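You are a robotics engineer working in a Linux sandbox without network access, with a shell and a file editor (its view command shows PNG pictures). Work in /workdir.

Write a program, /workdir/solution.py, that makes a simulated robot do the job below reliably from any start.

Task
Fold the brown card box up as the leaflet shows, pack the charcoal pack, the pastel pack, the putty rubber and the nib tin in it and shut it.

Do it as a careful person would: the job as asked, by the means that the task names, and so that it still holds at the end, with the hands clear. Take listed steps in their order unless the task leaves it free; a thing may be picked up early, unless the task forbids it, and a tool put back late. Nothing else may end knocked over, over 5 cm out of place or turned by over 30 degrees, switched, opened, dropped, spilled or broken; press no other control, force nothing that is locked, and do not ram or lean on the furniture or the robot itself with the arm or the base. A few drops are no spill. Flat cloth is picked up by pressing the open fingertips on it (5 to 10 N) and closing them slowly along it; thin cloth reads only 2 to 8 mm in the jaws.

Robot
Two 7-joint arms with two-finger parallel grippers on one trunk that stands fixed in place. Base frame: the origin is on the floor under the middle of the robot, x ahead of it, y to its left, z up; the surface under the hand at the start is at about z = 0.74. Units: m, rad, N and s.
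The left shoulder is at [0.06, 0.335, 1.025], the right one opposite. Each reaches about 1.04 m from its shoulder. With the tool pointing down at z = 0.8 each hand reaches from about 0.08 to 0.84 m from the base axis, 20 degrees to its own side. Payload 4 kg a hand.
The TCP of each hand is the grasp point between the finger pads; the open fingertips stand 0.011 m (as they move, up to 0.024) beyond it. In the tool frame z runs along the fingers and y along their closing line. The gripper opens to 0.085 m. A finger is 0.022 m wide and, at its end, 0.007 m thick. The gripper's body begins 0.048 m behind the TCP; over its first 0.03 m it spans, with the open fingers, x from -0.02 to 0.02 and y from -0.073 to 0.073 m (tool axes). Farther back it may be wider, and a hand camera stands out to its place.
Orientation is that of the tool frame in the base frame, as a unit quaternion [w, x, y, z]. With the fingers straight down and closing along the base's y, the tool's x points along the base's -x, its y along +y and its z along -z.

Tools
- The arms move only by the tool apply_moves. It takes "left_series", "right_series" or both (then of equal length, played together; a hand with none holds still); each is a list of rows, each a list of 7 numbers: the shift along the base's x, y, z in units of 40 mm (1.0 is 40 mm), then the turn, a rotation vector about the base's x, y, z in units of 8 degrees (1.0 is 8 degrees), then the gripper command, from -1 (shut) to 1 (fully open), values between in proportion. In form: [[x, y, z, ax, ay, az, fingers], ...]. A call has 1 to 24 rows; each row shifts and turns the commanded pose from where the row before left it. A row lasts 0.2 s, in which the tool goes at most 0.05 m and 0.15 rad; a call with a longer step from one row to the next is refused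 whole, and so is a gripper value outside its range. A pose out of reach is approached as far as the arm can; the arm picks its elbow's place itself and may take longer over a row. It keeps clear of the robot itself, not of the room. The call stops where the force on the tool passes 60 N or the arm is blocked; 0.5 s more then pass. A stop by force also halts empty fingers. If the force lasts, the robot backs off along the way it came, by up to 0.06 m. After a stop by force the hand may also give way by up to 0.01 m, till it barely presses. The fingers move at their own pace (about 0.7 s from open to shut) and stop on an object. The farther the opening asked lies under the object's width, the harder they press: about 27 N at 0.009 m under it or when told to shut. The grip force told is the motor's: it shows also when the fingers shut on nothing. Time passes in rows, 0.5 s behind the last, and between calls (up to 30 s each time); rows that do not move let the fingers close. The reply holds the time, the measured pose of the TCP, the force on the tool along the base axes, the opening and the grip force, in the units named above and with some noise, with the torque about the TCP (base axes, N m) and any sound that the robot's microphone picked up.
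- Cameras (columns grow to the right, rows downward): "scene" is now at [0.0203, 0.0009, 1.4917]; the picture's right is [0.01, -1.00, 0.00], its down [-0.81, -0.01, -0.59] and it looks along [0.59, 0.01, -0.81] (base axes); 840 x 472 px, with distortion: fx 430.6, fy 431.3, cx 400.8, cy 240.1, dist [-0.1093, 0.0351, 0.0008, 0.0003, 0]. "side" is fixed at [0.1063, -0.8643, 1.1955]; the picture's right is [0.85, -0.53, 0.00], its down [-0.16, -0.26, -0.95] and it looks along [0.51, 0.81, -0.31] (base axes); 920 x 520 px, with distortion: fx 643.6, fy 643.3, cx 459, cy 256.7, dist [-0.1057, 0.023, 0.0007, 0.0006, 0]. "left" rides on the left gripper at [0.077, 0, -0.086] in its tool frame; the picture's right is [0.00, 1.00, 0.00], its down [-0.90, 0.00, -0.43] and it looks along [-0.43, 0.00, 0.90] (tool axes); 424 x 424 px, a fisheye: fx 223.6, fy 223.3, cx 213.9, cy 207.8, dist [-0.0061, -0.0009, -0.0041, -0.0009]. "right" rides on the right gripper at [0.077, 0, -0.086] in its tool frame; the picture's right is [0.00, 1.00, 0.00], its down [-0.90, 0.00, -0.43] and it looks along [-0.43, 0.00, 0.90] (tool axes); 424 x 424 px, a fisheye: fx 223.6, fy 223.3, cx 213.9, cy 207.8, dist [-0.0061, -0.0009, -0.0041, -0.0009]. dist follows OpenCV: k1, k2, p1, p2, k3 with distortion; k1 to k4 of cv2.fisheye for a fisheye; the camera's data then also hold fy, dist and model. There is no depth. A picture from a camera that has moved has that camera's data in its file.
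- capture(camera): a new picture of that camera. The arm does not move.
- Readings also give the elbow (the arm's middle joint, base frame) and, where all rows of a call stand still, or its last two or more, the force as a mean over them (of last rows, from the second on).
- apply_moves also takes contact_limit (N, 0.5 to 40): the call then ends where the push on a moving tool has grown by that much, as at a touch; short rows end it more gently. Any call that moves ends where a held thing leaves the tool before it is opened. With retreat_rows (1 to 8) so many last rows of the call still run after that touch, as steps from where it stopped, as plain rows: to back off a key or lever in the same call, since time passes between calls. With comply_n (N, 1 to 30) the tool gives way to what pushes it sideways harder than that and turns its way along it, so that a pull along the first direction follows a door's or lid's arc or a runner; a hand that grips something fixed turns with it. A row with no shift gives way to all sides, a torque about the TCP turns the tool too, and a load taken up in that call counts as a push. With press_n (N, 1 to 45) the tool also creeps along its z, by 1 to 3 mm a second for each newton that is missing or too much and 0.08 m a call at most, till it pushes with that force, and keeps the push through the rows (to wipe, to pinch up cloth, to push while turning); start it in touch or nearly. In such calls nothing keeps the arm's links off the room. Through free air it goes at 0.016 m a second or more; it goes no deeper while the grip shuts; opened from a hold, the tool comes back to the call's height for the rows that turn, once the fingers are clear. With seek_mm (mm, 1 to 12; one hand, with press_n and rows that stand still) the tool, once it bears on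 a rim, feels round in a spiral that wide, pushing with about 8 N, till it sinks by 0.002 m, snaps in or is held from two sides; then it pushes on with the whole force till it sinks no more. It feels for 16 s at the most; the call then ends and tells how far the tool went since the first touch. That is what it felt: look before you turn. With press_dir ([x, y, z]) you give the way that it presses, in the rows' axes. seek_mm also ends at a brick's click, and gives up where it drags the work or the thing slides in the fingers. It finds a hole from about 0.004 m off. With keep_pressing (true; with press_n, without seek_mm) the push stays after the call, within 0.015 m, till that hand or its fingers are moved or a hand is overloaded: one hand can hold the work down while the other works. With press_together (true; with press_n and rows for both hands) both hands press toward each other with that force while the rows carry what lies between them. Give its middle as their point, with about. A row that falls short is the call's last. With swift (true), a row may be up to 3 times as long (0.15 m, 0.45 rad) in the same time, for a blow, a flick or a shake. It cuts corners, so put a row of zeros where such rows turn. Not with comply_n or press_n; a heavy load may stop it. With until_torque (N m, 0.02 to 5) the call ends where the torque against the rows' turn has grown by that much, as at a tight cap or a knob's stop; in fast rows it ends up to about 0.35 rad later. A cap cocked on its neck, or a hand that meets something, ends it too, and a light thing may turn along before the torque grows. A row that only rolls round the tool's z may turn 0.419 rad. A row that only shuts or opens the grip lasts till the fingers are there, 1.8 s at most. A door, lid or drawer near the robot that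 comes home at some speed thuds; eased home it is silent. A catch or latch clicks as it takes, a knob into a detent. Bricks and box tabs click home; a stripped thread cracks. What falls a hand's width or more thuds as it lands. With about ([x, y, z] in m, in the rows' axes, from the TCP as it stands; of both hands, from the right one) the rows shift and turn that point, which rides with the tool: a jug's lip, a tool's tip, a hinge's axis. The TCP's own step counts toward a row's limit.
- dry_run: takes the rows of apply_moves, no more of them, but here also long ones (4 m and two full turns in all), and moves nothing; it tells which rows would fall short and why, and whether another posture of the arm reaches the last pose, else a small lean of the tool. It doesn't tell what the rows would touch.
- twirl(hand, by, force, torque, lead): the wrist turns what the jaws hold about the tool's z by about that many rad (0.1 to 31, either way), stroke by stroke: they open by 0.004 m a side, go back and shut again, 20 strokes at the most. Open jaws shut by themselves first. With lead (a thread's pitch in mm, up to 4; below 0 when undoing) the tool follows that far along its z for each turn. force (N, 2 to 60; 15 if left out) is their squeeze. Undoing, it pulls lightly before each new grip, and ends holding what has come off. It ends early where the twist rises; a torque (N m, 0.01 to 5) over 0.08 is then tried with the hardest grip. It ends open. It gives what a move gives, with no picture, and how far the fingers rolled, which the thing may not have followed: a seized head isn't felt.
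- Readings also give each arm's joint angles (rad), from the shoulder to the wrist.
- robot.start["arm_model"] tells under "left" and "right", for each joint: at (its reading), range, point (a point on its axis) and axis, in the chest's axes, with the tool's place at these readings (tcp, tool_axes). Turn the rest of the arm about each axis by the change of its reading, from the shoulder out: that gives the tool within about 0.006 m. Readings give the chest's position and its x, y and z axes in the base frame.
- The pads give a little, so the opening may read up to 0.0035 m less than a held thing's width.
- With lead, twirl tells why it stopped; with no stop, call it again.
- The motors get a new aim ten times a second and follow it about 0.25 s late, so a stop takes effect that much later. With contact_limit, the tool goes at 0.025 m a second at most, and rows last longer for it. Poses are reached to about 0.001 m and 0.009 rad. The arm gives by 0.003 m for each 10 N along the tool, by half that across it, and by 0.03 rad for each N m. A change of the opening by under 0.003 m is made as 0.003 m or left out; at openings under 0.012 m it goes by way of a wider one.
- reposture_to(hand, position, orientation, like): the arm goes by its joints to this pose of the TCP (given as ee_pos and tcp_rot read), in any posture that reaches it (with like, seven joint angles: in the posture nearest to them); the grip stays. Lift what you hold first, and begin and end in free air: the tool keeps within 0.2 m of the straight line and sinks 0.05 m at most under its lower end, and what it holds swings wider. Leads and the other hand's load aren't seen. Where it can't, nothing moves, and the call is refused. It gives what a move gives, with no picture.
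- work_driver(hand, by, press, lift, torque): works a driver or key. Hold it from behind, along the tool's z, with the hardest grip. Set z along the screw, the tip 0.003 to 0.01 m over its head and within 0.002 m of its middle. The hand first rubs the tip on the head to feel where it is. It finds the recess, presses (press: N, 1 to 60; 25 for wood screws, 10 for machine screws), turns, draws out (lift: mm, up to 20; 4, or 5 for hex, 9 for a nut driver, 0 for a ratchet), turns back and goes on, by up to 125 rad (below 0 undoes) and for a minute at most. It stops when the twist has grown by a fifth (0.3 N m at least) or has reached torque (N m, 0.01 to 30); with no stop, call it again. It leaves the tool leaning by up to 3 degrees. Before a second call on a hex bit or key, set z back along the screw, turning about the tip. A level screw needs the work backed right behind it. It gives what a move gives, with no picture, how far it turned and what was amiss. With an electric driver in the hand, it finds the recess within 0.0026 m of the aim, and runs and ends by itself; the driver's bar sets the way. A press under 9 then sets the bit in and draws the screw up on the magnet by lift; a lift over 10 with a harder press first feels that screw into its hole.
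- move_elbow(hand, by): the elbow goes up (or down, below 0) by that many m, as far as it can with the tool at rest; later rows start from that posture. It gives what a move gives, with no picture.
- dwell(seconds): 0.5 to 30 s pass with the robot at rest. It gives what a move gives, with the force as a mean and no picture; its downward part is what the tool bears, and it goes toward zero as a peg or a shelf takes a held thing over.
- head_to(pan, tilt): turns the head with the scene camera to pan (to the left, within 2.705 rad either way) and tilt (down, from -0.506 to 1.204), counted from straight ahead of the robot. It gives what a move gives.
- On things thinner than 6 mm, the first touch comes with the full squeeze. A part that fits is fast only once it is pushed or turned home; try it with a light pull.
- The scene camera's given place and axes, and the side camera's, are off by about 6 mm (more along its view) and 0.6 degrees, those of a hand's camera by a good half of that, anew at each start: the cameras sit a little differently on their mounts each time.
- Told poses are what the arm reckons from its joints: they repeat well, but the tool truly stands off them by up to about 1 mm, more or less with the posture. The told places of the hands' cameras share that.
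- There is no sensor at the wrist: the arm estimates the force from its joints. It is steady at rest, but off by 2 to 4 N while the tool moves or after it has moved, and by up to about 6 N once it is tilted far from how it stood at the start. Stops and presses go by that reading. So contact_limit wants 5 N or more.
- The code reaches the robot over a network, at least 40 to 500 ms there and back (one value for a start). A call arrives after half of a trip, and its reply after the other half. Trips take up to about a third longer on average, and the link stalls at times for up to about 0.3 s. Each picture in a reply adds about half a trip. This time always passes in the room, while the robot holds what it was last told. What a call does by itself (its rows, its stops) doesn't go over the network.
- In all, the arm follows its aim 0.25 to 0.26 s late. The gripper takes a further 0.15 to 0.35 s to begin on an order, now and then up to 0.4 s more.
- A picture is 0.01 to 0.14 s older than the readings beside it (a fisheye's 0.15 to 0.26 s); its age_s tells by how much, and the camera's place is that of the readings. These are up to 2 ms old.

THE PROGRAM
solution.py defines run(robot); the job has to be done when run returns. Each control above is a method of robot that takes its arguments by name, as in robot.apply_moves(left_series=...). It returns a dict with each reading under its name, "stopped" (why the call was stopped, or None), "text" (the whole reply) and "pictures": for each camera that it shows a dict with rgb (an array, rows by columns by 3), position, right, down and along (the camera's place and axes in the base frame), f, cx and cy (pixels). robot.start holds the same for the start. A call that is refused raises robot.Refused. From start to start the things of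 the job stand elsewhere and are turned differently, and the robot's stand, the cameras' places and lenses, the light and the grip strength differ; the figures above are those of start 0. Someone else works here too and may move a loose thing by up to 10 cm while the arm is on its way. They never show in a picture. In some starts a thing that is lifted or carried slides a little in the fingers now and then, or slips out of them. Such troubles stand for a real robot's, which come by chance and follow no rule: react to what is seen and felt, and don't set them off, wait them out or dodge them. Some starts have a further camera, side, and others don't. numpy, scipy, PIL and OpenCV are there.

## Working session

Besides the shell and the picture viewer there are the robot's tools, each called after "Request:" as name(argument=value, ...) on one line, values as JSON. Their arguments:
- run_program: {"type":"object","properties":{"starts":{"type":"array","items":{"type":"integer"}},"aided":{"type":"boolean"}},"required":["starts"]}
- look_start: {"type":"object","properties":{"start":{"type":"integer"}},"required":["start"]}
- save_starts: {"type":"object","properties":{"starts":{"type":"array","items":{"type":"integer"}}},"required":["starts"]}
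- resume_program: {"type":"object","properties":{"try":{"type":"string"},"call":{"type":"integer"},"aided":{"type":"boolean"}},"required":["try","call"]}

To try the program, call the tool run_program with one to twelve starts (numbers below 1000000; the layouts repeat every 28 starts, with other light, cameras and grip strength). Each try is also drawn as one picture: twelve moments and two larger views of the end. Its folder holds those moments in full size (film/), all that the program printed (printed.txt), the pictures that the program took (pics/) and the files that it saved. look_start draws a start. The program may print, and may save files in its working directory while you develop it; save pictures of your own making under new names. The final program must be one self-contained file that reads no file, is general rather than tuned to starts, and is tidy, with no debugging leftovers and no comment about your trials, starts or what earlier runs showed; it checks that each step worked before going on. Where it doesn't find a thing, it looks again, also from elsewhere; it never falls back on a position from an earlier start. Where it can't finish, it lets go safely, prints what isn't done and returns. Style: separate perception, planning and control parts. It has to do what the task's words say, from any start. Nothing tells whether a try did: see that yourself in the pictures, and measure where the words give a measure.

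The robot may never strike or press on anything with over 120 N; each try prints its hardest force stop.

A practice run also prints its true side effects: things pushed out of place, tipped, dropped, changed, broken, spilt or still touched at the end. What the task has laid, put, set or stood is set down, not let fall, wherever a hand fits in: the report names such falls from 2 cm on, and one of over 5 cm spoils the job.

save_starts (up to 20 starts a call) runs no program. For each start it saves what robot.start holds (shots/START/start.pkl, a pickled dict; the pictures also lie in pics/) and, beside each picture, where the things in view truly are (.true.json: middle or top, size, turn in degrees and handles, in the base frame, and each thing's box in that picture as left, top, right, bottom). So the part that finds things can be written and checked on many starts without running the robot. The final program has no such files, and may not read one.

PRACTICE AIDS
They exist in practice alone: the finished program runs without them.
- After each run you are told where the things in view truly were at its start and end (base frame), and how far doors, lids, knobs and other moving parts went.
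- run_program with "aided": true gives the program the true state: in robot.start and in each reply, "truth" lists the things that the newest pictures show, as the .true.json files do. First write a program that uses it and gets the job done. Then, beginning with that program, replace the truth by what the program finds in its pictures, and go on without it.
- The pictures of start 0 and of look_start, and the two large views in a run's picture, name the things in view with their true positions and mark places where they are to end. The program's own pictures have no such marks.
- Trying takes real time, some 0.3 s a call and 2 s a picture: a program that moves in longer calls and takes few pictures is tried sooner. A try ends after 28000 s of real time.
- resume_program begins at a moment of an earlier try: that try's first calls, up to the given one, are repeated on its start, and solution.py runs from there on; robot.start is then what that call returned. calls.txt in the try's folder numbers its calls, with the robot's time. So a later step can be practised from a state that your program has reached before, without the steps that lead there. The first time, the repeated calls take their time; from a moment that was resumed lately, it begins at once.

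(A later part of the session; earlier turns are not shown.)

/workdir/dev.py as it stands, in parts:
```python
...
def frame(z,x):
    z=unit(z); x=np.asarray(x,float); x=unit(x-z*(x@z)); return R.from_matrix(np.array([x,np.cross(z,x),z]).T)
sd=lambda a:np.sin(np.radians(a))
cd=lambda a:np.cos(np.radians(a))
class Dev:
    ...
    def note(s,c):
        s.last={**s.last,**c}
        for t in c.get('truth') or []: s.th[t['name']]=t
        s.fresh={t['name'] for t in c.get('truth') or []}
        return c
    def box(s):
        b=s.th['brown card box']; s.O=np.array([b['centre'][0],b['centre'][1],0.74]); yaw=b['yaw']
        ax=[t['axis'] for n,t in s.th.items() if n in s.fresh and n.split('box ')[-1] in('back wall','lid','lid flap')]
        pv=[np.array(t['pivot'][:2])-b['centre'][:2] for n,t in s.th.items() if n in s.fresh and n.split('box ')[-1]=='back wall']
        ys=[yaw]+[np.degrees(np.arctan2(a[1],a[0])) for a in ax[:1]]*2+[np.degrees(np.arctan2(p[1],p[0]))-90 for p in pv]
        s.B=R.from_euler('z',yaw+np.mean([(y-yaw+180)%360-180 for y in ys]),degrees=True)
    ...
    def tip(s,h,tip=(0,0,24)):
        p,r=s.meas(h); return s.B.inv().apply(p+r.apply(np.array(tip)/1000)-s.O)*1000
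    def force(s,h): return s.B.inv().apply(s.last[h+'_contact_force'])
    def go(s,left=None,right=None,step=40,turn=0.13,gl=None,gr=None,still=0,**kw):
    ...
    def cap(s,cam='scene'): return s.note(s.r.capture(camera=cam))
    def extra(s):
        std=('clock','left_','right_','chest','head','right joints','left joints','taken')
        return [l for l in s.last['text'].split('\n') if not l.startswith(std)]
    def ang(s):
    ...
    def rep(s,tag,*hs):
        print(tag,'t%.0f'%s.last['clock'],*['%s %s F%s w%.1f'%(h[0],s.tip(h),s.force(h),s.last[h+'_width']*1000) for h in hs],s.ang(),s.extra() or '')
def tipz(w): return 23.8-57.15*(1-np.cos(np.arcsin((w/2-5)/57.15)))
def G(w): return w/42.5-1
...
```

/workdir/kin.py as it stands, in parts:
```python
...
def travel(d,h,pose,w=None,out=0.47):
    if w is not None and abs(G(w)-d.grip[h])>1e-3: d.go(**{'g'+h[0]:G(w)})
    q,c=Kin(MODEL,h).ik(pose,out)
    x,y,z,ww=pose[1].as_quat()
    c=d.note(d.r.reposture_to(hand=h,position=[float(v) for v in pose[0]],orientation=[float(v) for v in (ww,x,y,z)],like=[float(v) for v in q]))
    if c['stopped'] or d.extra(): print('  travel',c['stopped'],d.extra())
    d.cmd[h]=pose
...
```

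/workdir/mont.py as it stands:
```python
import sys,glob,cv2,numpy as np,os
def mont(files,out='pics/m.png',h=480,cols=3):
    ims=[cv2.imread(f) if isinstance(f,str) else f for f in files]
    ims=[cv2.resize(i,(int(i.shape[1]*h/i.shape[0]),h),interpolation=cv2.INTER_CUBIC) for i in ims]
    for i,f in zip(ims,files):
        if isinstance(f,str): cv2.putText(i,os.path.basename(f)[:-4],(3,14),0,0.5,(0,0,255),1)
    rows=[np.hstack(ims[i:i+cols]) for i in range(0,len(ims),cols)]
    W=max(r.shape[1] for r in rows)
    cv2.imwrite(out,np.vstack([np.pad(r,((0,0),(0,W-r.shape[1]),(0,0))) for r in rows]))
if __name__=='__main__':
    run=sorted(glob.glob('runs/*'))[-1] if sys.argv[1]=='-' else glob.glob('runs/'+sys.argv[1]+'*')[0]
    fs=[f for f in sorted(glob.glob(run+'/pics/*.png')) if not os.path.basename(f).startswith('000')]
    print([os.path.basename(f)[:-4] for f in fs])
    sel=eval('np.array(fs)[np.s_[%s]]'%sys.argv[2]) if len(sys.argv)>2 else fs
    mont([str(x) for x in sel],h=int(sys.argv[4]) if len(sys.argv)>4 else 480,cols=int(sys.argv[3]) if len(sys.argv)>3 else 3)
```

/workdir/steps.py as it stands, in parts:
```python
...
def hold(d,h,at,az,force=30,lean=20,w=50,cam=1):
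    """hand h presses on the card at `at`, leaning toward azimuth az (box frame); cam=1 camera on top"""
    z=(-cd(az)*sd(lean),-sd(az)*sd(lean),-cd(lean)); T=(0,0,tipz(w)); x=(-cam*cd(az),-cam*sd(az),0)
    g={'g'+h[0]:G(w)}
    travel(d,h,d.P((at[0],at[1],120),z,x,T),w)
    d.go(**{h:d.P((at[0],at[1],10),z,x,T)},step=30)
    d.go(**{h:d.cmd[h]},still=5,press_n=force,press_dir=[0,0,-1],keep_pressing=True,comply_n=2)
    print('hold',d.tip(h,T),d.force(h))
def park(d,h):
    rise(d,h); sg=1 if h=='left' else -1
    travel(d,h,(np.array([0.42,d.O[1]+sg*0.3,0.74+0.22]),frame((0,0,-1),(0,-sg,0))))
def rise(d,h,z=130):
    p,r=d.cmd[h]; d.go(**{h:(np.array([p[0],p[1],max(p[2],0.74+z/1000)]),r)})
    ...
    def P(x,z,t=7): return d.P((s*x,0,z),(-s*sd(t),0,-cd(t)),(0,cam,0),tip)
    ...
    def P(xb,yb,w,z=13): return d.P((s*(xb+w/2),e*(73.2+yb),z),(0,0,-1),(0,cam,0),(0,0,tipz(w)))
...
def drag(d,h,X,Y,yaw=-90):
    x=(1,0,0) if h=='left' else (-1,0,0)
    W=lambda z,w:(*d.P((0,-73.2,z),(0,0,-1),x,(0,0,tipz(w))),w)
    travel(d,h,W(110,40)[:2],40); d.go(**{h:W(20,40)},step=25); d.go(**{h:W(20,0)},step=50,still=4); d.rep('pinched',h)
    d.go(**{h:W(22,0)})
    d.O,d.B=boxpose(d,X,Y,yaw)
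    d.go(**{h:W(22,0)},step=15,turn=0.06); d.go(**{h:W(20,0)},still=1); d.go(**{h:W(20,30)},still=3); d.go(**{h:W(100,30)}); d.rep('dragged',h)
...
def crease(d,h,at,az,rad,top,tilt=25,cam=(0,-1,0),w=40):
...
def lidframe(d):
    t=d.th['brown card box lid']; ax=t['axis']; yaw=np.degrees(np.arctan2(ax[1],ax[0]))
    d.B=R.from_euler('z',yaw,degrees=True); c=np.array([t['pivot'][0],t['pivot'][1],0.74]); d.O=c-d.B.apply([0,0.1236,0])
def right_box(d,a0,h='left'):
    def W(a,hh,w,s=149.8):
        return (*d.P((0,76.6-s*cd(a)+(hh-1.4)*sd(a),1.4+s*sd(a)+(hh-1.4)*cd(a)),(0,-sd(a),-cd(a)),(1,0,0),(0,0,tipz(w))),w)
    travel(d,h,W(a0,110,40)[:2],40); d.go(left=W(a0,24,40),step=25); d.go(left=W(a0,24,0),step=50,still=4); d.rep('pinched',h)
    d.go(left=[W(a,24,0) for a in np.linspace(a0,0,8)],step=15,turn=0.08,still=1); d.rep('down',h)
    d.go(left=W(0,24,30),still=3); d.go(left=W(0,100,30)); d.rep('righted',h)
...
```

```bash
cd /workdir
cat >> steps.py <<'E'
def shut2(d,b0):
    def H(z,w,x=50): return (*d.P((x+(z-30)*np.tan(np.radians(40)),-73.2,z),(-sd(40),0,-cd(40)),(-1,0,0),(0,0,tipz(w))),w)
    travel(d,'right',H(110,34)[:2],34); d.go(right=H(30,34),step=25); d.go(right=H(30,0),step=50,still=4); d.rep('holder','right')
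    C=lambda y,z:(*d.P((0,y,z),(0,0,-1),(1,0,0),(0,0,tipz(0))),0)
    A=lambda a,out=9,low=20:C(76.6+190*cd(a)+out,1.4+190*sd(a)-low)
    L=lambda a,r=123:C(76.6-r*sd(a)+1.5*cd(a)+6,48.4+r*cd(a)+1.5*sd(a))
    r=lambda t:print(t,d.tip('left'),d.force('left'),d.tip('right'),d.force('right'),d.ang(),d.extra() or '')
    travel(d,'left',A(b0,35,-70)[:2],0); d.go(left=A(b0,35),step=25)
    d.go(left=[A(a) for a in np.linspace(b0,60,5)]+[A(a) for a in (70,80,90)],step=20); r('90')
    d.go(left=[L(a) for a in (10,20,30,40,46)],step=20); r('lid46')
    if np.linalg.norm(d.force('left'))>8: return
    d.go(right=H(30,30),still=3); d.go(right=H(110,30),step=25); r('holder off')
    d.go(left=[L(a,s) for a,s in ((52,115),(58,105),(64,90))],step=15); r('lid64')
    def V(a,w,t,S=50,dy=0): return (*d.P((0,76.6-S*sd(a)+1.5*cd(a)+dy,48.4+S*cd(a)+1.5*sd(a)-0.7),(0,-sd(t),-cd(t)),(1,0,0),(0,w/2,tipz(w))),w)
    d.go(left=[V(66,0,15,85),V(68,30,25,65),V(69,66,25,50),V(70,64,29)],step=8,still=2); r('V')
    d.go(left=V(70,55,29),still=3); r('V')
    def F(a,f,rho=22,off=0):
        y=76.6-142.9*sd(a)-rho*sd(a+f)+(1.5+off)*cd(a+f); z=48.4+142.9*cd(a)+rho*cd(a+f)+(1.5+off)*sd(a+f)
        return (*d.P((0,y,z),(-sd(15),sd(12),-0.95),(0,-1,0),(-11,0,tipz(0))),0)
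    travel(d,'right',F(70,55,25,45)[:2],0); d.cap('right')
    d.go(right=F(70,55,25),step=15); r('flap55')
    d.go(right=[F(70,f,25) for f in (65,75,85)],step=8); r('flap85')
    d.go(right=[F(70,f,24) for f in (95,105,115)],step=8,still=1); r('flap115'); d.cap('right')
    d.go(right=F(74,115,22),left=V(75,55,25),step=5); r('74')
    d.go(right=F(78,113,20),left=V(80,54,21),step=5,still=1); r('78')
    d.go(right=F(78,80,20),step=6); r('let'); d.cap('right')
    d.go(left=V(84,54,17),step=5); r('84')
    T=lambda y,z:(*d.P((0,y,z),(-sd(15),sd(5),-0.95),(0,-1,0),(0,0,tipz(0))),0)
    d.go(right=[T(-90,95),T(-48,90)]); d.go(left=V(84,70,17),still=2); rise(d,'left'); r('L off')
    for z in (62,56,52,49,47):
        d.go(right=T(-48,z),step=6,still=1); r('press')
        if d.force('right')[2]>14: break
    d.note(d.r.dwell(seconds=8)); d.go(right=T(-48,65),step=5); r('rising'); d.go(right=T(-48,150)); r('off'); d.cap('right'); d.cap('left')
    for i in range(4): d.note(d.r.dwell(seconds=20)); print([d.th['brown card box '+n]['now'] for n in('lid','back wall','lid flap')])
E
cat > exp.py <<'E'
def run(robot):
    d=Dev(robot); d.cap(); d.ang(); lidframe(d)
    park(d,'left')
    hold(d,'right',(10,160),-45,lean=30,w=50,force=36)
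    crease(d,'left',(-10,266.5),90,37.5,112,tilt=8,cam=(-1,0,0))
    rise(d,'right'); park(d,'left')
    hold(d,'right',(30,195),0,lean=30,w=60,force=36)
    crease(d,'left',(-87,200),180,39,156)
    rise(d,'left'); park(d,'right')
    hold(d,'left',(-10,195),180,lean=25,w=60,force=36)
    crease(d,'right',(87,200),0,39,156)
    park(d,'right'); park(d,'left')
    right_box(d,32); park(d,'left'); d.cap(); d.box(); d.shown={}; print(d.ang())
    shut2(d,33)
E
cat dev.py kin.py steps.py exp.py > solution.py
```

```text
(no output)
```

Request:
resume_program(try="025_start15", call=183, aided=true)

```text
start 15: the program ran to its end; ended at 701 s after 107 calls; force stops 0; side effects: class box flap is still touched; picture: runs/029_start15/film.png
truly, at the start (base frame, m): brown card box middle [0.51, 0.106, 0.741], turned -96.0 degrees; charcoal pack middle [0.438, -0.133, 0.757], turned 32.0 degrees; brown card box inside top [0.512, 0.106, 0.743], turned -96.0 degrees; pastel pack middle [0.471, -0.195, 0.757], turned 29.0 degrees; putty rubber middle [0.503, -0.256, 0.756], turned 27.0 degrees; nib tin middle [0.536, -0.318, 0.757], turned 28.0 degrees; brown card box back wall middle [0.61, 0.096, 0.741], turned to -0.0 degrees (shut 90.0, open 0.0); goods board middle [0.488, -0.228, 0.744], turned 28.0 degrees; brown card box right side middle [0.498, -0.008, 0.741], turned to 0.0 degrees (shut 90.0, open 0.0); brown card box left side middle [0.522, 0.221, 0.741], turned to 0.0 degrees (shut 90.0, open 0.0); brown card box front wall middle [0.41, 0.117, 0.741], turned to -0.0 degrees (shut 90.0, open 0.0); brown card box right back ear middle [0.597, -0.018, 0.741], turned to 0.0 degrees (shut 90.0, open 0.0); brown card box left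 back ear middle [0.621, 0.21, 0.741], turned to 0.0 degrees (shut 90.0, open 0.0); brown card box wall top middle [0.384, 0.119, 0.741], turned to -0.0 degrees (shut 90.0, open 0.0); brown card box right front ear middle [0.396, 0.003, 0.741], turned to -0.0 degrees (shut 90.0, open 0.0); brown card box lid middle [0.704, 0.086, 0.741], turned to 0.0 degrees (shut 90.0, open 0.0)
truly, at the end (base frame, m): brown card box middle [0.305, 0.263, 0.741], turned -98.0 degrees; charcoal pack middle [0.438, -0.133, 0.757], turned 32.0 degrees; brown card box inside top [0.307, 0.263, 0.743], turned -98.0 degrees; pastel pack middle [0.471, -0.195, 0.757], turned 29.0 degrees; putty rubber middle [0.503, -0.256, 0.756], turned 27.0 degrees; nib tin middle [0.536, -0.318, 0.757], turned 28.0 degrees; brown card box lid middle [0.418, 0.247, 0.843], turned to 49.2 degrees (shut 90.0, open 0.0); brown card box lid flap middle [0.402, 0.25, 0.922], turned to 67.0 degrees (shut 90.0, open 0.0); brown card box right lid wing middle [0.388, 0.164, 0.847], turned to 90.7 degrees (shut 90.0, open 0.0); brown card box back wall middle [0.399, 0.25, 0.757], turned to 39.8 degrees (shut 90.0, open 0.0); brown card box left lid wing middle [0.412, 0.334, 0.847], turned to 95.6 degrees (shut 90.0, open 0.0); brown card box right back ear middle [0.368, 0.188, 0.766], turned to 91.9 degrees (shut 90.0, open 0.0); brown card box right side middle [0.292, 0.172, 0.765], turned to 88.8 degrees (shut 90.0, open 0.0); brown card box left back ear middle [0.386, 0.318, 0.765], turned to 92.2 degrees (shut 90.0, open 0.0); brown card box wall top middle [0.232, 0.273, 0.789], turned to 77.1 degrees (shut 90.0, open 0.0); brown card box right front ear middle [0.224, 0.211, 0.766], turned to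 89.6 degrees (shut 90.0, open 0.0)
truly, parts that move: brown card box back wall turns from 90 (shut) to 0 (open) degrees: -0 at the start, -0.4 to 90.6 on the way, 39.8 at the end; brown card box right side turns from 90 (shut) to 0 (open) degrees: 0 at the start, 0 to 143.2 on the way, 88.8 at the end; brown card box left side turns from 90 (shut) to 0 (open) degrees: 0 at the start, 0 to 145.2 on the way, 88.8 at the end; brown card box front wall turns from 90 (shut) to 0 (open) degrees: -0 at the start, -0 to 90.8 on the way, 89.5 at the end; brown card box right back ear turns from 90 (shut) to 0 (open) degrees: 0 at the start, -19.9 to 157.1 on the way, 91.9 at the end; brown card box left back ear turns from 90 (shut) to 0 (open) degrees: 0 at the start, -25.3 to 157.8 on the way, 92.2 at the end; brown card box wall top turns from 90 (shut) to 0 (open) degrees: -0 at the start, -0 to 82.2 on the way, 77.1 at the end; brown card box right front ear turns from 90 (shut) to 0 (open) degrees: -0 at the start, -19.9 to 157.5 on the way, 89.6 at the end
.2] w9.6 BW=33 WT=78 IW=102 FW=90 box[0 1 2] -90 
90 [ -0.4  85.3 170.7] [-0.4  0.7 -0.3] [ 49.7 -73.5  29.5] [-0.2  0.7 -2.3] LID=7 LF=64 box[0 0 2] -90 
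lid46 [ -0.2  -4.3 135.6] [0.  1.7 1.4] [ 49.7 -73.7  29.8] [ 0.1 -0.  -1.8] LID=44 RLW=95 box[0 0 3] -90 tilt1 
holder off [ -0.3  -4.6 134.7] [-0.7  0.4  0.6] [116.3 -73.3 109.4] [-0.9  0.8 -2.7] BW=91 RLW=91 WT=77 box[-1 -5  1] -87 
lid64 [ 0.1  2.3 88.8] [0.  1.2 1.4] [116.  -73.3 108.9] [-1.1  0.7 -2.7] LID=61 box[-1 -5  1] -87 
V [ 0.6 53.6 45.9] [-0.9  0.1  2.5] [116.1 -73.3 108.9] [-0.9  0.8 -2.6] LID=62 box[ -3 -15   1] -88 
V [ 0.  51.4 49.3] [-0.1  1.2  3.4] [116.1 -73.3 108.9] [-0.9  0.8 -2.7] LID=61 box[ -3 -16   1] -88 
flap55 [ 0.5 52.2 49.8] [1.4 1.2 2.5] [ -0.5 -90.1  81.5] [-1.1 -0.8  0.3] LID=45 BW=82 LF=96 box[-44 -35   1] -108 
flap85 [ 0.6 52.  50. ] [1.9 1.3 3.1] [ -0.7 -81.2  72.7] [-0.7 -1.9  1. ] LF=110 box[-44 -35   1] -108 
flap115 [ 1.2 52.1 50.8] [2.5 1.3 4.6] [ -0.7 -68.   70.9] [ 0.1 -2.9  0.5] LID=47 BW=76 LF=116 box[-45 -35   1] -108 
74 [ 1.  51.2 48.6] [2.2 1.8 5. ] [ -0.7 -70.3  63.2] [-1.9  0.4  1.4] LID=55 BW=71 box[-45 -35   1] -108 
78 [ 1.3 51.6 46.4] [2.9 1.5 3.6] [ -0.4 -72.   55.6] [-0.7 -0.2  1. ] LID=58 BW=69 LF=109 box[-45 -36   1] -107 
let [ 0.8 51.5 46.2] [2.  1.5 3.4] [ -0.8 -82.1  57.6] [-1.8  0.8 -0.4] BW=70 LF=90 box[-45 -36   1] -107 
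84 [ 0.7 51.8 44.9] [1.1 3.3 3.8] [ -0.9 -82.6  57.9] [-1.5  0.  -0.1] LID=57 LF=87 box[-45 -36   1] -107 
L off [  0.3  57.6 107.2] [-0.3  1.   1.5] [ -0.1 -47.9  90.1] [-1.  -0.1 -0.4] LID=36 BW=52 LF=68 box[-54 -96   1] -98 
press [  0.3  57.6 107.4] [-0.2  1.   1.5] [ -0.2 -47.1  63.1] [0.5 1.3 4. ] LID=62 BW=37 LF=86 box[-54 -95  11] -98 tilt7 
press [  0.3  57.6 107.4] [-0.3  1.3  1.3] [  0.  -47.   56.7] [0.  0.9 3.5] LID=72 LF=85 box[-54 -93  22] -98 tilt15 
press [  0.3  57.6 107.4] [-0.1  1.   1.6] [  0.  -47.9  53.3] [-0.8  1.8  4.3] LID=77 box[-53 -91  27] -98 tilt20 
press [  0.3  57.6 107.4] [-0.4  1.3  1.4] [ -0.3 -47.1  51.8] [0.1 1.6 5.5] LID=78 BW=35 box[-53 -91  26] -98 tilt19 
press [  0.3  57.6 107.4] [-0.4  1.1  1.6] [ -0.1 -47.2  48.8] [0.6 1.2 4.4] LID=82 BW=29 box[-54 -92  22] -98 tilt16 
rising [  0.3  57.6 107.4] [-0.2  1.1  1.5] [  0.2 -48.   65. ] [-0.2  0.7 -0.2] LID=61 BW=31 box[-54 -96   2] -98 
off [  0.3  57.6 107.4] [-0.3  1.2  1.6] [  0.1 -48.1 149.7] [-0.4  0.7 -1.2] LID=50 BW=40 LF=67 box[-54 -96   1] -98 
[49.3, 39.7, 67.0]
[49.3, 39.8, 67.0]
[49.2, 39.8, 67.0]
[49.2, 39.8, 67.0]
```

```bash
cd /workdir; python3 mont.py 029 "-5:" 3 424; cat runs/029_start15/calls.txt | sed -n '240,262p'; head -24 runs/029_start15/printed.txt | cut -c1-150
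```

```text
['218_side', '219_scene', '288_scene', '306_right', '310_right', '314_right', '328_right', '329_left']
240 539.8 s apply_moves
241 541.4 s apply_moves
242 543.7 s apply_moves
243 545.5 s apply_moves
244 546.5 s apply_moves
245 547.2 s apply_moves
246 552.2 s reposture_to
247 552.2 s capture
248 554.2 s apply_moves
249 557.3 s reposture_to
250 559.0 s apply_moves
251 560.6 s apply_moves
252 562.0 s apply_moves
253 565.3 s reposture_to
254 566.7 s apply_moves
255 570.5 s apply_moves
256 572.9 s apply_moves
257 574.6 s apply_moves
258 576.2 s apply_moves
259 577.8 s apply_moves
260 582.1 s apply_moves
261 583.4 s apply_moves
262 584.6 s apply_moves
hold [  9.7 160.    7.3] [ 3.1 -3.8 32.8]
in [-11.7 301.6   4.7] [ 0.7 23.1  0.6] LF=6 IW=100 box[ 1 11 43] -90 tilt32
lift [-11.5 288.5  30.9] [-1.5 10.8  4.7] LF=51 box[ 1 11 43] -90 tilt32
rel [-10.1 311.4   1.2] [-0.9 -0.5  0.5] LF=21 box[ 1 11 43] -90 tilt32
held [-10.6 256.9  25.9] [-1.   4.2  0.2] LF=110 box[ 1 11 43] -90 tilt32
rel [-10.1 293.1  70.8] [-0.9  0.5  0.1] LF=64 box[ 1 11 43] -90 tilt32
  STOP stopped in row 3 (right hand): the held thing left the tool; the commanded pose is now the measured one
hold [ 29.3 196.4   7.5] [ 2.7 -2.3 32.4]
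in [-124.   200.2    1. ] [-14.9  -0.3   4.7]  box[ 1 11 43] -90 tilt32
lift [-113.7  200.4   26.8] [-11.9  -1.1   4. ] LLW=42 box[ 1 11 43] -90 tilt32
rel [-132.8  199.6    1.1] [-0.2 -0.9  2.4] LLW=16 box[ 1 11 43] -90 tilt32
held [-62.2 200.3  12.5] [-4.8  0.2  3.5] LLW=161 box[ 1 11 43] -90 tilt32
rel [-113.1  199.2   70.1] [-1.   0.  -0.7] LLW=96 LFE=90 box[ 1 11 43] -90 tilt32
  STOP stopped in row 2 (right hand): the held thing left the tool; the commanded pose is now the measured one
hold [ -9.7 196.3   7. ] [-0.3 -3.5 34.4]
in [123.4 200.4   0.4] [17.5 -6.6  7. ]  box[ 1 11 43] -90 tilt32
lift [113.  200.6  26.3] [12.8 -3.7  4.8] RLW=42 box[ 1 12 43] -89 tilt32
rel [133.4 199.4   1.9] [-0.3 -0.2 -0.8] RLW=16 box[ 1 12 43] -89 tilt32
held [ 63.5 200.9  14.3] [ 7.5 -0.2  4. ] RLW=154 box[ 1 12 43] -89 tilt32
rel [112.6 199.9  69.8] [-0.  -0.8 -1.5] RLW=91 RFE=90 box[ 1 12 43] -89 tilt32
  STOP stopped in row 2 (left hand): the held thing left the tool; the commanded pose is now the measured one
pinched t541 l [ -0.1 -39.1  99.2] F[-1.  -0.4  0.6] w9.6 IW=101 FW=90 box[ 1 12 42] -90 tilt32 
down t544 l [ -0.4 -73.   23.9] F[-0.5 -0.4  0.6] w9.6  box[1 1 2] -90 
righted t546 l [  0.1 -73.6  99. ] F[-0.  -0.3 -1. ] w30.4 WT=78 box[2 1 1] -90 
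```

View /workdir/pics/m.png

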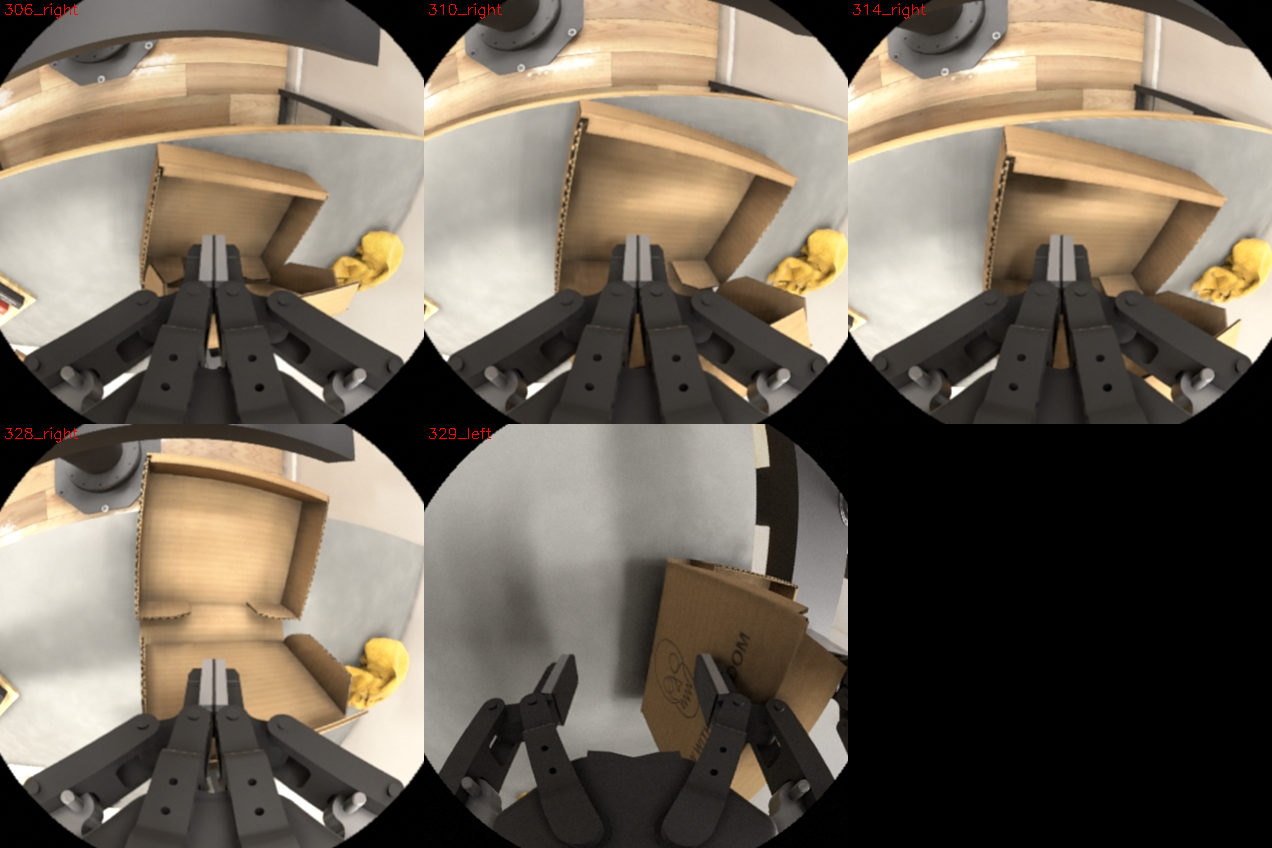

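```bash
cd /workdir
cat >> steps.py <<'E'
def pack(d,name,w,slot):
    t=d.th[name]; c=np.array(t['centre']); yaw=(t['yaw']+90)%180-90
    def W(z,ww): 
        rot=frame((0,0,-1),(-cd(yaw),-sd(yaw),0)); return (np.array([c[0],c[1],0.74+(z+tipz(w))/1000]),rot,ww)
    d.go(right=[W(110,w+18),W(40,w+18)]); d.go(right=W(15,w+18),step=15); d.go(right=W(15,w-5)[:2],gr=G(w-5),still=4); print(name,d.last['right_width'],d.last['right_grasp_force'],d.force('right'))
    d.go(right=W(110,w-5),still=3); print('  lifted',d.force('right'))
    Q=lambda z,ww:(*d.P((slot[0],slot[1],z),(0,0,-1),(-1,0,0),(0,0,tipz(w))),ww)
    d.go(right=Q(110,w-5)); d.go(right=Q(25,w-5),step=25); d.go(right=Q(10,w-5),step=8,still=1); d.rep('down','right')
    d.go(gr=G(w+8),still=3); d.go(right=Q(110,w+8),step=25); d.rep('up','right')
def shut3(d,b0):
    r=lambda t:print(t,d.tip('left'),d.force('left'),d.tip('right',(11,0,tipz(50))),d.force('right'),d.ang(),d.extra() or '')
    Rr=lambda y,z,t:(*d.P((0,y,z),(0,sd(t),-cd(t)),(0,1,0),(11,0,tipz(50))),50)
    travel(d,'right',Rr(-110,110,38)[:2],50); d.go(right=[Rr(-90,42,38),Rr(-79,42,38)],step=20); r('stop')
    def C(y,z,t=0,w=0,out=6): return (*d.P((0,y,z),(0,-sd(t),-cd(t)),(1,0,0),(0,w/2+out,tipz(w))),w)
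    A=lambda a,out=3,low=20:C(76.6+190*cd(a)+out,1.4+190*sd(a)-low,15)
    L=lambda a,S,t,w=0,out=6:C(76.6-S*sd(a)+1.5*cd(a),48.4+S*cd(a)+1.5*sd(a),t,w,out)
    travel(d,'left',A(b0,35,-70)[:2],0); d.go(left=A(b0,35),step=25)
    d.go(left=[A(a) for a in np.linspace(b0,60,5)]+[A(a) for a in (70,80,90)],step=20); r('90')
    d.go(left=[L(a,120,25) for a in (10,20)],step=20); r('lid20')
    d.go(left=[L(a,S,28) for a,S in ((30,115),(40,110),(50,100),(58,85))],step=20); r('lid58')
    if np.linalg.norm(d.force('left'))>8: return
    d.go(left=L(58,85,20,0,3),step=20); d.go(left=L(58,85,20,68,3)[:2],gl=G(68),still=4); r('open')
    d.go(left=[L(62,68,24,68,2),L(68,52,31,68,0)],step=8,still=1); r('V')
    d.go(left=L(68,52,31,57,0),still=3); r('V')
    def F(a,f,rho=22,off=0,t=20):
        y=76.6-142.9*sd(a)-rho*sd(a+f)+(1.5+off)*cd(a+f); z=48.4+142.9*cd(a)+rho*cd(a+f)+(1.5+off)*sd(a+f)
        return Rr(y,z,t)
    d.cap()
    d.go(right=[Rr(-105,50,30),Rr(-105,95,20),F(68,55,21)],step=20); r('flap55')
    d.go(right=[F(68,f,21) for f in (70,85)],step=8); r('flap85')
    d.go(right=[F(68,f,21) for f in (100,112)],step=8,still=1); r('flap112')
    d.go(right=F(68,112,21,-7),step=8,still=1); r('flap112+'); d.cap()
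    d.go(right=F(73,110,21,-7),left=L(73,52,26,56,0),step=5); r('73')
    d.go(right=F(78,108,20,-7),left=L(78,52,21,56,0),step=5,still=1); r('78')
    d.go(right=F(78,100,20,15),step=6); r('let'); d.cap()
    d.go(left=L(84,52,16,56,0),step=5); r('84')
    d.go(right=[Rr(-90,95,15),Rr(-40,90,10)]); d.go(left=L(84,52,16,70,0),still=2); rise(d,'left'); r('L off')
    for z in (64,58,54,51,49):
        d.go(right=Rr(-40,z+3.8,10),step=6,still=1); r('press')
        if d.force('right')[2]>14: break
    d.note(d.r.dwell(seconds=8)); d.go(right=Rr(-40,70,10),step=5); r('rising'); d.go(right=Rr(-80,150,10)); r('off'); d.cap('right'); d.cap('left'); d.cap()
    for i in range(4): d.note(d.r.dwell(seconds=20)); print([d.th['brown card box '+n]['now'] for n in('lid','back wall','lid flap') if 'brown card box '+n in d.fresh])
E
cat > exp.py <<'E'
def run(robot):
    d=Dev(robot); d.cap(); d.ang(); d.box()
    drag(d,'left',0.41,0.18,0); rise(d,'left',220)
    travel(d,'left',(np.array([0.45,0.5,1.02]),frame((0,0,-1),(1,0,0))))
    d.cap(); print(d.ang()); d.box()
    travel(d,'right',(np.array([0.45,-0.1,0.92]),frame((0,0,-1),(-1,0,0))))
    for n,w,s in(('charcoal pack',30,(-26,-25)),('pastel pack',42,(-37,25)),('putty rubber',32,(53,-25)),('nib tin',43,(33,29))): pack(d,n,w,s)
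    d.go(right=d.P((0,-150,150),(0,0,-1),(-1,0,0))); d.cap(); d.ang(); d.box()
    shut3(d,33)
E
cat dev.py kin.py steps.py exp.py > solution.py
```

```text
(no output)
```

Request:
resume_program(try="029_start15", call=246, aided=true)

```text
start 15: the program ran to its end; ended at 793 s after 96 calls; force stops 0; side effects: none; picture: runs/030_start15/film.png
truly, at the start (base frame, m): brown card box middle [0.51, 0.106, 0.741], turned -96.0 degrees; charcoal pack middle [0.438, -0.133, 0.757], turned 32.0 degrees; brown card box inside top [0.512, 0.106, 0.743], turned -96.0 degrees; pastel pack middle [0.471, -0.195, 0.757], turned 29.0 degrees; putty rubber middle [0.503, -0.256, 0.756], turned 27.0 degrees; nib tin middle [0.536, -0.318, 0.757], turned 28.0 degrees; brown card box back wall middle [0.61, 0.096, 0.741], turned to -0.0 degrees (shut 90.0, open 0.0); goods board middle [0.488, -0.228, 0.744], turned 28.0 degrees; brown card box right side middle [0.498, -0.008, 0.741], turned to 0.0 degrees (shut 90.0, open 0.0); brown card box left side middle [0.522, 0.221, 0.741], turned to 0.0 degrees (shut 90.0, open 0.0); brown card box front wall middle [0.41, 0.117, 0.741], turned to -0.0 degrees (shut 90.0, open 0.0); brown card box right back ear middle [0.597, -0.018, 0.741], turned to 0.0 degrees (shut 90.0, open 0.0); brown card box left back ear middle [0.621, 0.21, 0.741], turned to 0.0 degrees (shut 90.0, open 0.0); brown card box wall top middle [0.384, 0.119, 0.741], turned to -0.0 degrees (shut 90.0, open 0.0); brown card box right front ear middle [0.396, 0.003, 0.741], turned to -0.0 degrees (shut 90.0, open 0.0); brown card box lid middle [0.704, 0.086, 0.741], turned to 0.0 degrees (shut 90.0, open 0.0)
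truly, at the end (base frame, m): brown card box middle [0.409, 0.178, 0.741], turned 0.0 degrees; charcoal pack middle [0.383, 0.151, 0.752], turned 1.0 degrees; brown card box inside top [0.409, 0.18, 0.743], turned 0.0 degrees; pastel pack middle [0.373, 0.204, 0.752], turned 0.0 degrees; putty rubber middle [0.463, 0.154, 0.751], turned 0.0 degrees; nib tin middle [0.442, 0.209, 0.752], turned 0.0 degrees; brown card box lid middle [0.409, 0.185, 0.79], turned to 91.2 degrees (shut 90.0, open 0.0); brown card box back wall middle [0.409, 0.256, 0.765], turned to 87.2 degrees (shut 90.0, open 0.0); brown card box wall top middle [0.409, 0.104, 0.789], turned to 77.5 degrees (shut 90.0, open 0.0); brown card box lid flap middle [0.409, 0.113, 0.773], turned to 88.2 degrees (shut 90.0, open 0.0); brown card box left lid wing middle [0.324, 0.182, 0.773], turned to 95.0 degrees (shut 90.0, open 0.0); brown card box right lid wing middle [0.496, 0.182, 0.773], turned to 91.1 degrees (shut 90.0, open 0.0); brown card box inner wall middle [0.409, 0.108, 0.767], turned to 101.4 degrees (shut 90.0, open 0.0); brown card box front wall middle [0.409, 0.101, 0.765], turned to 89.5 degrees (shut 90.0, open 0.0); brown card box left side middle [0.317, 0.178, 0.765], turned to 89.0 degrees (shut 90.0, open 0.0); brown card box right side middle [0.501, 0.178, 0.765], turned to 89.0 degrees (shut 90.0, open 0.0)
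truly, parts that move: brown card box back wall turns from 90 (shut) to 0 (open) degrees: -0 at the start, -0 to 90.6 on the way, 87.2 at the end; brown card box right side turns from 90 (shut) to 0 (open) degrees: 0 at the start, 0 to 89 on the way, 89 at the end; brown card box left side turns from 90 (shut) to 0 (open) degrees: 0 at the start, 0 to 89 on the way, 89 at the end; brown card box front wall turns from 90 (shut) to 0 (open) degrees: -0 at the start, -0 to 89.7 on the way, 89.5 at the end; brown card box right back ear turns from 90 (shut) to 0 (open) degrees: 0 at the start, 0 to 92 on the way, 89.4 at the end; brown card box left back ear turns from 90 (shut) to 0 (open) degrees: 0 at the start, 0 to 92.3 on the way, 89.4 at the end; brown card box wall top turns from 90 (shut) to 0 (open) degrees: -0 at the start, -0 to 79.4 on the way, 77.5 at the end; brown card box right front ear turns from 90 (shut) to 0 (open) degrees: -0 at the start, -0 to 89.6 on the way, 89.6 at the end
0.9 256. ] [-0.5  1.5  0.9] [ -0.8 -78.8  41.2] [ 0.6  0.1 -1. ]  box[0 1 1] 0 
90 [  0.1  85.2 169.2] [ 0.1  1.7 -0.5] [ -0.5 -79.4  41.7] [ 0.5  0.  -1. ] LID=7 box[0 0 2] 0 
lid20 [ -0.3  42.2 159.1] [-0.1  0.7  1.6] [ -0.7 -79.5  41.8] [ 0.4 -0.5 -0.9] LID=18 box[-1  0  2] 0 
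lid58 [-0.4 10.2 91.9] [-0.4 -0.5  2.3] [ -0.5 -79.3  41.8] [ 0.9  0.6 -1. ] BW=91 LID=57 box[-1  0  1] 0 
open [-0.1 37.6 74.9] [-0.3  1.3  0.3] [ -0.5 -79.6  41.8] [ 0.9 -0.8 -0.9]  box[ 0 -1  1] 0 
V [-0.1 54.2 45.4] [ 0.1 -0.1  2.5] [ -0.6 -79.3  41.7] [ 0.7  0.7 -1.6] LID=67 box[0 0 1] 0 
V [ 0.3 51.  50.3] [-0.3 -1.6  2.5] [ -0.5 -79.5  41.8] [ 0.6  0.2 -1.5]  box[0 0 1] 0 
flap55 [ 0.3 51.2 50.3] [-0.5 -1.2  2.5] [ -0.3 -74.6  91.8] [ 0.7  0.6 -0.5]  box[0 0 1] 0 
flap85 [ 0.5 51.9 50. ] [-0.6  0.6  2. ] [  0.1 -67.5  84.2] [-0.1 -2.4  0.4] BW=89 LID=68 LF=85 box[0 0 1] 0 
flap112 [ 0.5 52.3 50.1] [-0.7  1.7  2.3] [  0.1 -58.9  81.1] [-0.2 -3.   0.9] BW=87 LID=72 LF=103 box[0 0 1] 0 
flap112+ [ 0.6 52.9 50.2] [-0.6  3.   2.3] [  0.  -52.2  80.9] [-0.3 -4.4  0.3] BW=86 LF=119 box[0 0 1] 0 
73 [ 0.6 51.7 50.4] [-1.   3.   6.6] [ -0.1 -54.3  68.5] [ 0.7 -1.9 -1.6] RBE=90 LBE=90 LID=76 LF=117 box[ 0 -1  1] 0 
78 [ 0.8 51.  48.4] [-1.1  1.8  8. ] [ -0.1 -56.2  58.1] [ 1.7 -2.3 -2.2] LID=80 box[ 0 -1  1] 0 
let [ 0.7 50.8 47.4] [-0.9  1.4  5.6] [ -0.7 -79.9  59.1] [ 0.7  0.9 -1.7] LF=92 box[ 0 -1  1] 0 
  STOP stopped in row 1 (left hand): the held thing left the tool; the commanded pose is now the measured one
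84 [-0.2 50.6 43.2] [-0.5  1.   2.2] [ -0.5 -80.   59. ] [ 0.6  0.8 -2. ] BW=87 LID=87 box[ 0 -1  1] 0 
L off [  0.1  56.9 107. ] [ 0.2  1.5 -1.6] [ -0.1 -40.2  91.2] [ 0.7 -0.2  1.2] LID=89 LF=89 box[ 0 -1  1] 0 
press [ -0.3  58.3 104.9] [ 0.7  4.4 -4.8] [  0.4 -39.9  71.6] [ 0.3 -4.9  5.6]  box[ 0 -1  1] 0 
press [ -0.3  58.6 104.7] [ 1.1  5.2 -5.4] [  1.  -40.3  66.3] [-0.4 -5.7  5.8]  box[ 0 -1  1] 0 
press [ -0.2  59.1 104.7] [ 1.1  5.9 -5.7] [  0.8 -39.6  63.3] [ 0.4 -6.3  7.4]  box[ 0 -1  1] 0 
press [ -0.4  59.4 104.3] [ 1.2  6.6 -6.5] [  1.3 -39.5  61. ] [ 0.1 -7.3  8.6]  box[ 0 -1  1] 0 
press [ -0.4  59.6 104.2] [ 1.1  6.9 -6.8] [  1.2 -39.4  59. ] [ 0.6 -7.2  9.2] LID=91 LF=88 box[ 0 -1  1] 0 
rising [  1.1  58.6 108.3] [-1.   7.1  2.6] [  0.7 -42.9  67.9] [ 1.  -6.8 -2.7]  box[ 0 -1  1] 0 
off [  0.1  56.1 106.8] [-0.4 -0.8  1.6] [ -0.1 -79.7 150.8] [ 0.5  0.8 -2.1]  box[ 0 -1  1] 0 
[91.2, 87.2, 88.2]
[91.2, 87.2, 88.2]
[91.2, 87.2, 88.2]
[91.2, 87.2, 88.2]
```

```bash
cd /workdir
head -22 runs/030_start15/printed.txt | cut -c1-170; python3 mont.py 030 "1:" 3 400
```

```text
pinched t562 l [ -0.  -72.8  19.5] F[-0.4  1.3  0. ] w9.6 IW=102 FW=90 BW=33 box[0 1 2] -90 
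dragged t573 l [ -1.4 -73.5  99.4] F[-0.3  1.2 -0.3] w30.4  box[-1  0  1] 0 
LF=64 box[-1  0  1] 0
charcoal pack 0.0292 19.8 [ 0.9 -0.5  0.1]
  lifted [ 0.9  0.4 -1.7]
down t596 r [-26.4 -25.1   9.3] F[ 1.1 -0.4  0.8] w29.2  box[0 0 1] 0 
up t599 r [-26.6 -24.9 109.4] F[ 0.6  0.2 -0.1] w38.4  box[0 0 1] 0 
pastel pack 0.042 20.8 [ 1.   0.4 -0.3]
  lifted [ 0.   0.1 -1.6]
down t613 r [-37.4  25.3   8.5] F[ 0.   1.1 -0.3] w42.0  box[0 0 1] 0 
up t616 r [-37.1  25.5 109.3] F[ 0.9 -0.7 -1.3] w50.0  box[ 0 -1  1] 0 
putty rubber 0.0304 13.3 [ 0.4 -0.9  1.1]
  lifted [ 0.3 -0.6 -1.9]
down t630 r [ 53.  -24.4   9.8] F[ 0.5 -0.4  0.8] w30.4  box[ 0 -1  1] 0 
up t633 r [ 52.7 -24.1 110.4] F[ 0.3 -0.2 -1. ] w39.6  box[ 0 -1  1] 0 
nib tin 0.0424 17.5 [ 0.5 -0.6  3.1]
  lifted [-0.1  1.  -1.1]
down t647 r [33.1 29.8  9.4] F[0.7 0.7 1. ] w42.4  box[ 0 -1  1] 0 
up t650 r [ 33.1  29.3 109.6] F[ 1.4  0.5 -2. ] w51.2  box[ 0 -1  1] 0 
stop [ 41.  320.9 256. ] [-0.5  1.5  0.9] [ -0.8 -78.8  41.2] [ 0.6  0.1 -1. ]  box[0 1 1] 0 
90 [  0.1  85.2 169.2] [ 0.1  1.7 -0.5] [ -0.5 -79.4  41.7] [ 0.5  0.  -1. ] LID=7 box[0 0 2] 0 
lid20 [ -0.3  42.2 159.1] [-0.1  0.7  1.6] [ -0.7 -79.5  41.8] [ 0.4 -0.5 -0.9] LID=18 box[-1  0  2] 0 
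['290_scene', '303_scene', '344_scene', '358_scene', '363_scene', '367_scene', '381_right', '382_left', '383_scene']
```

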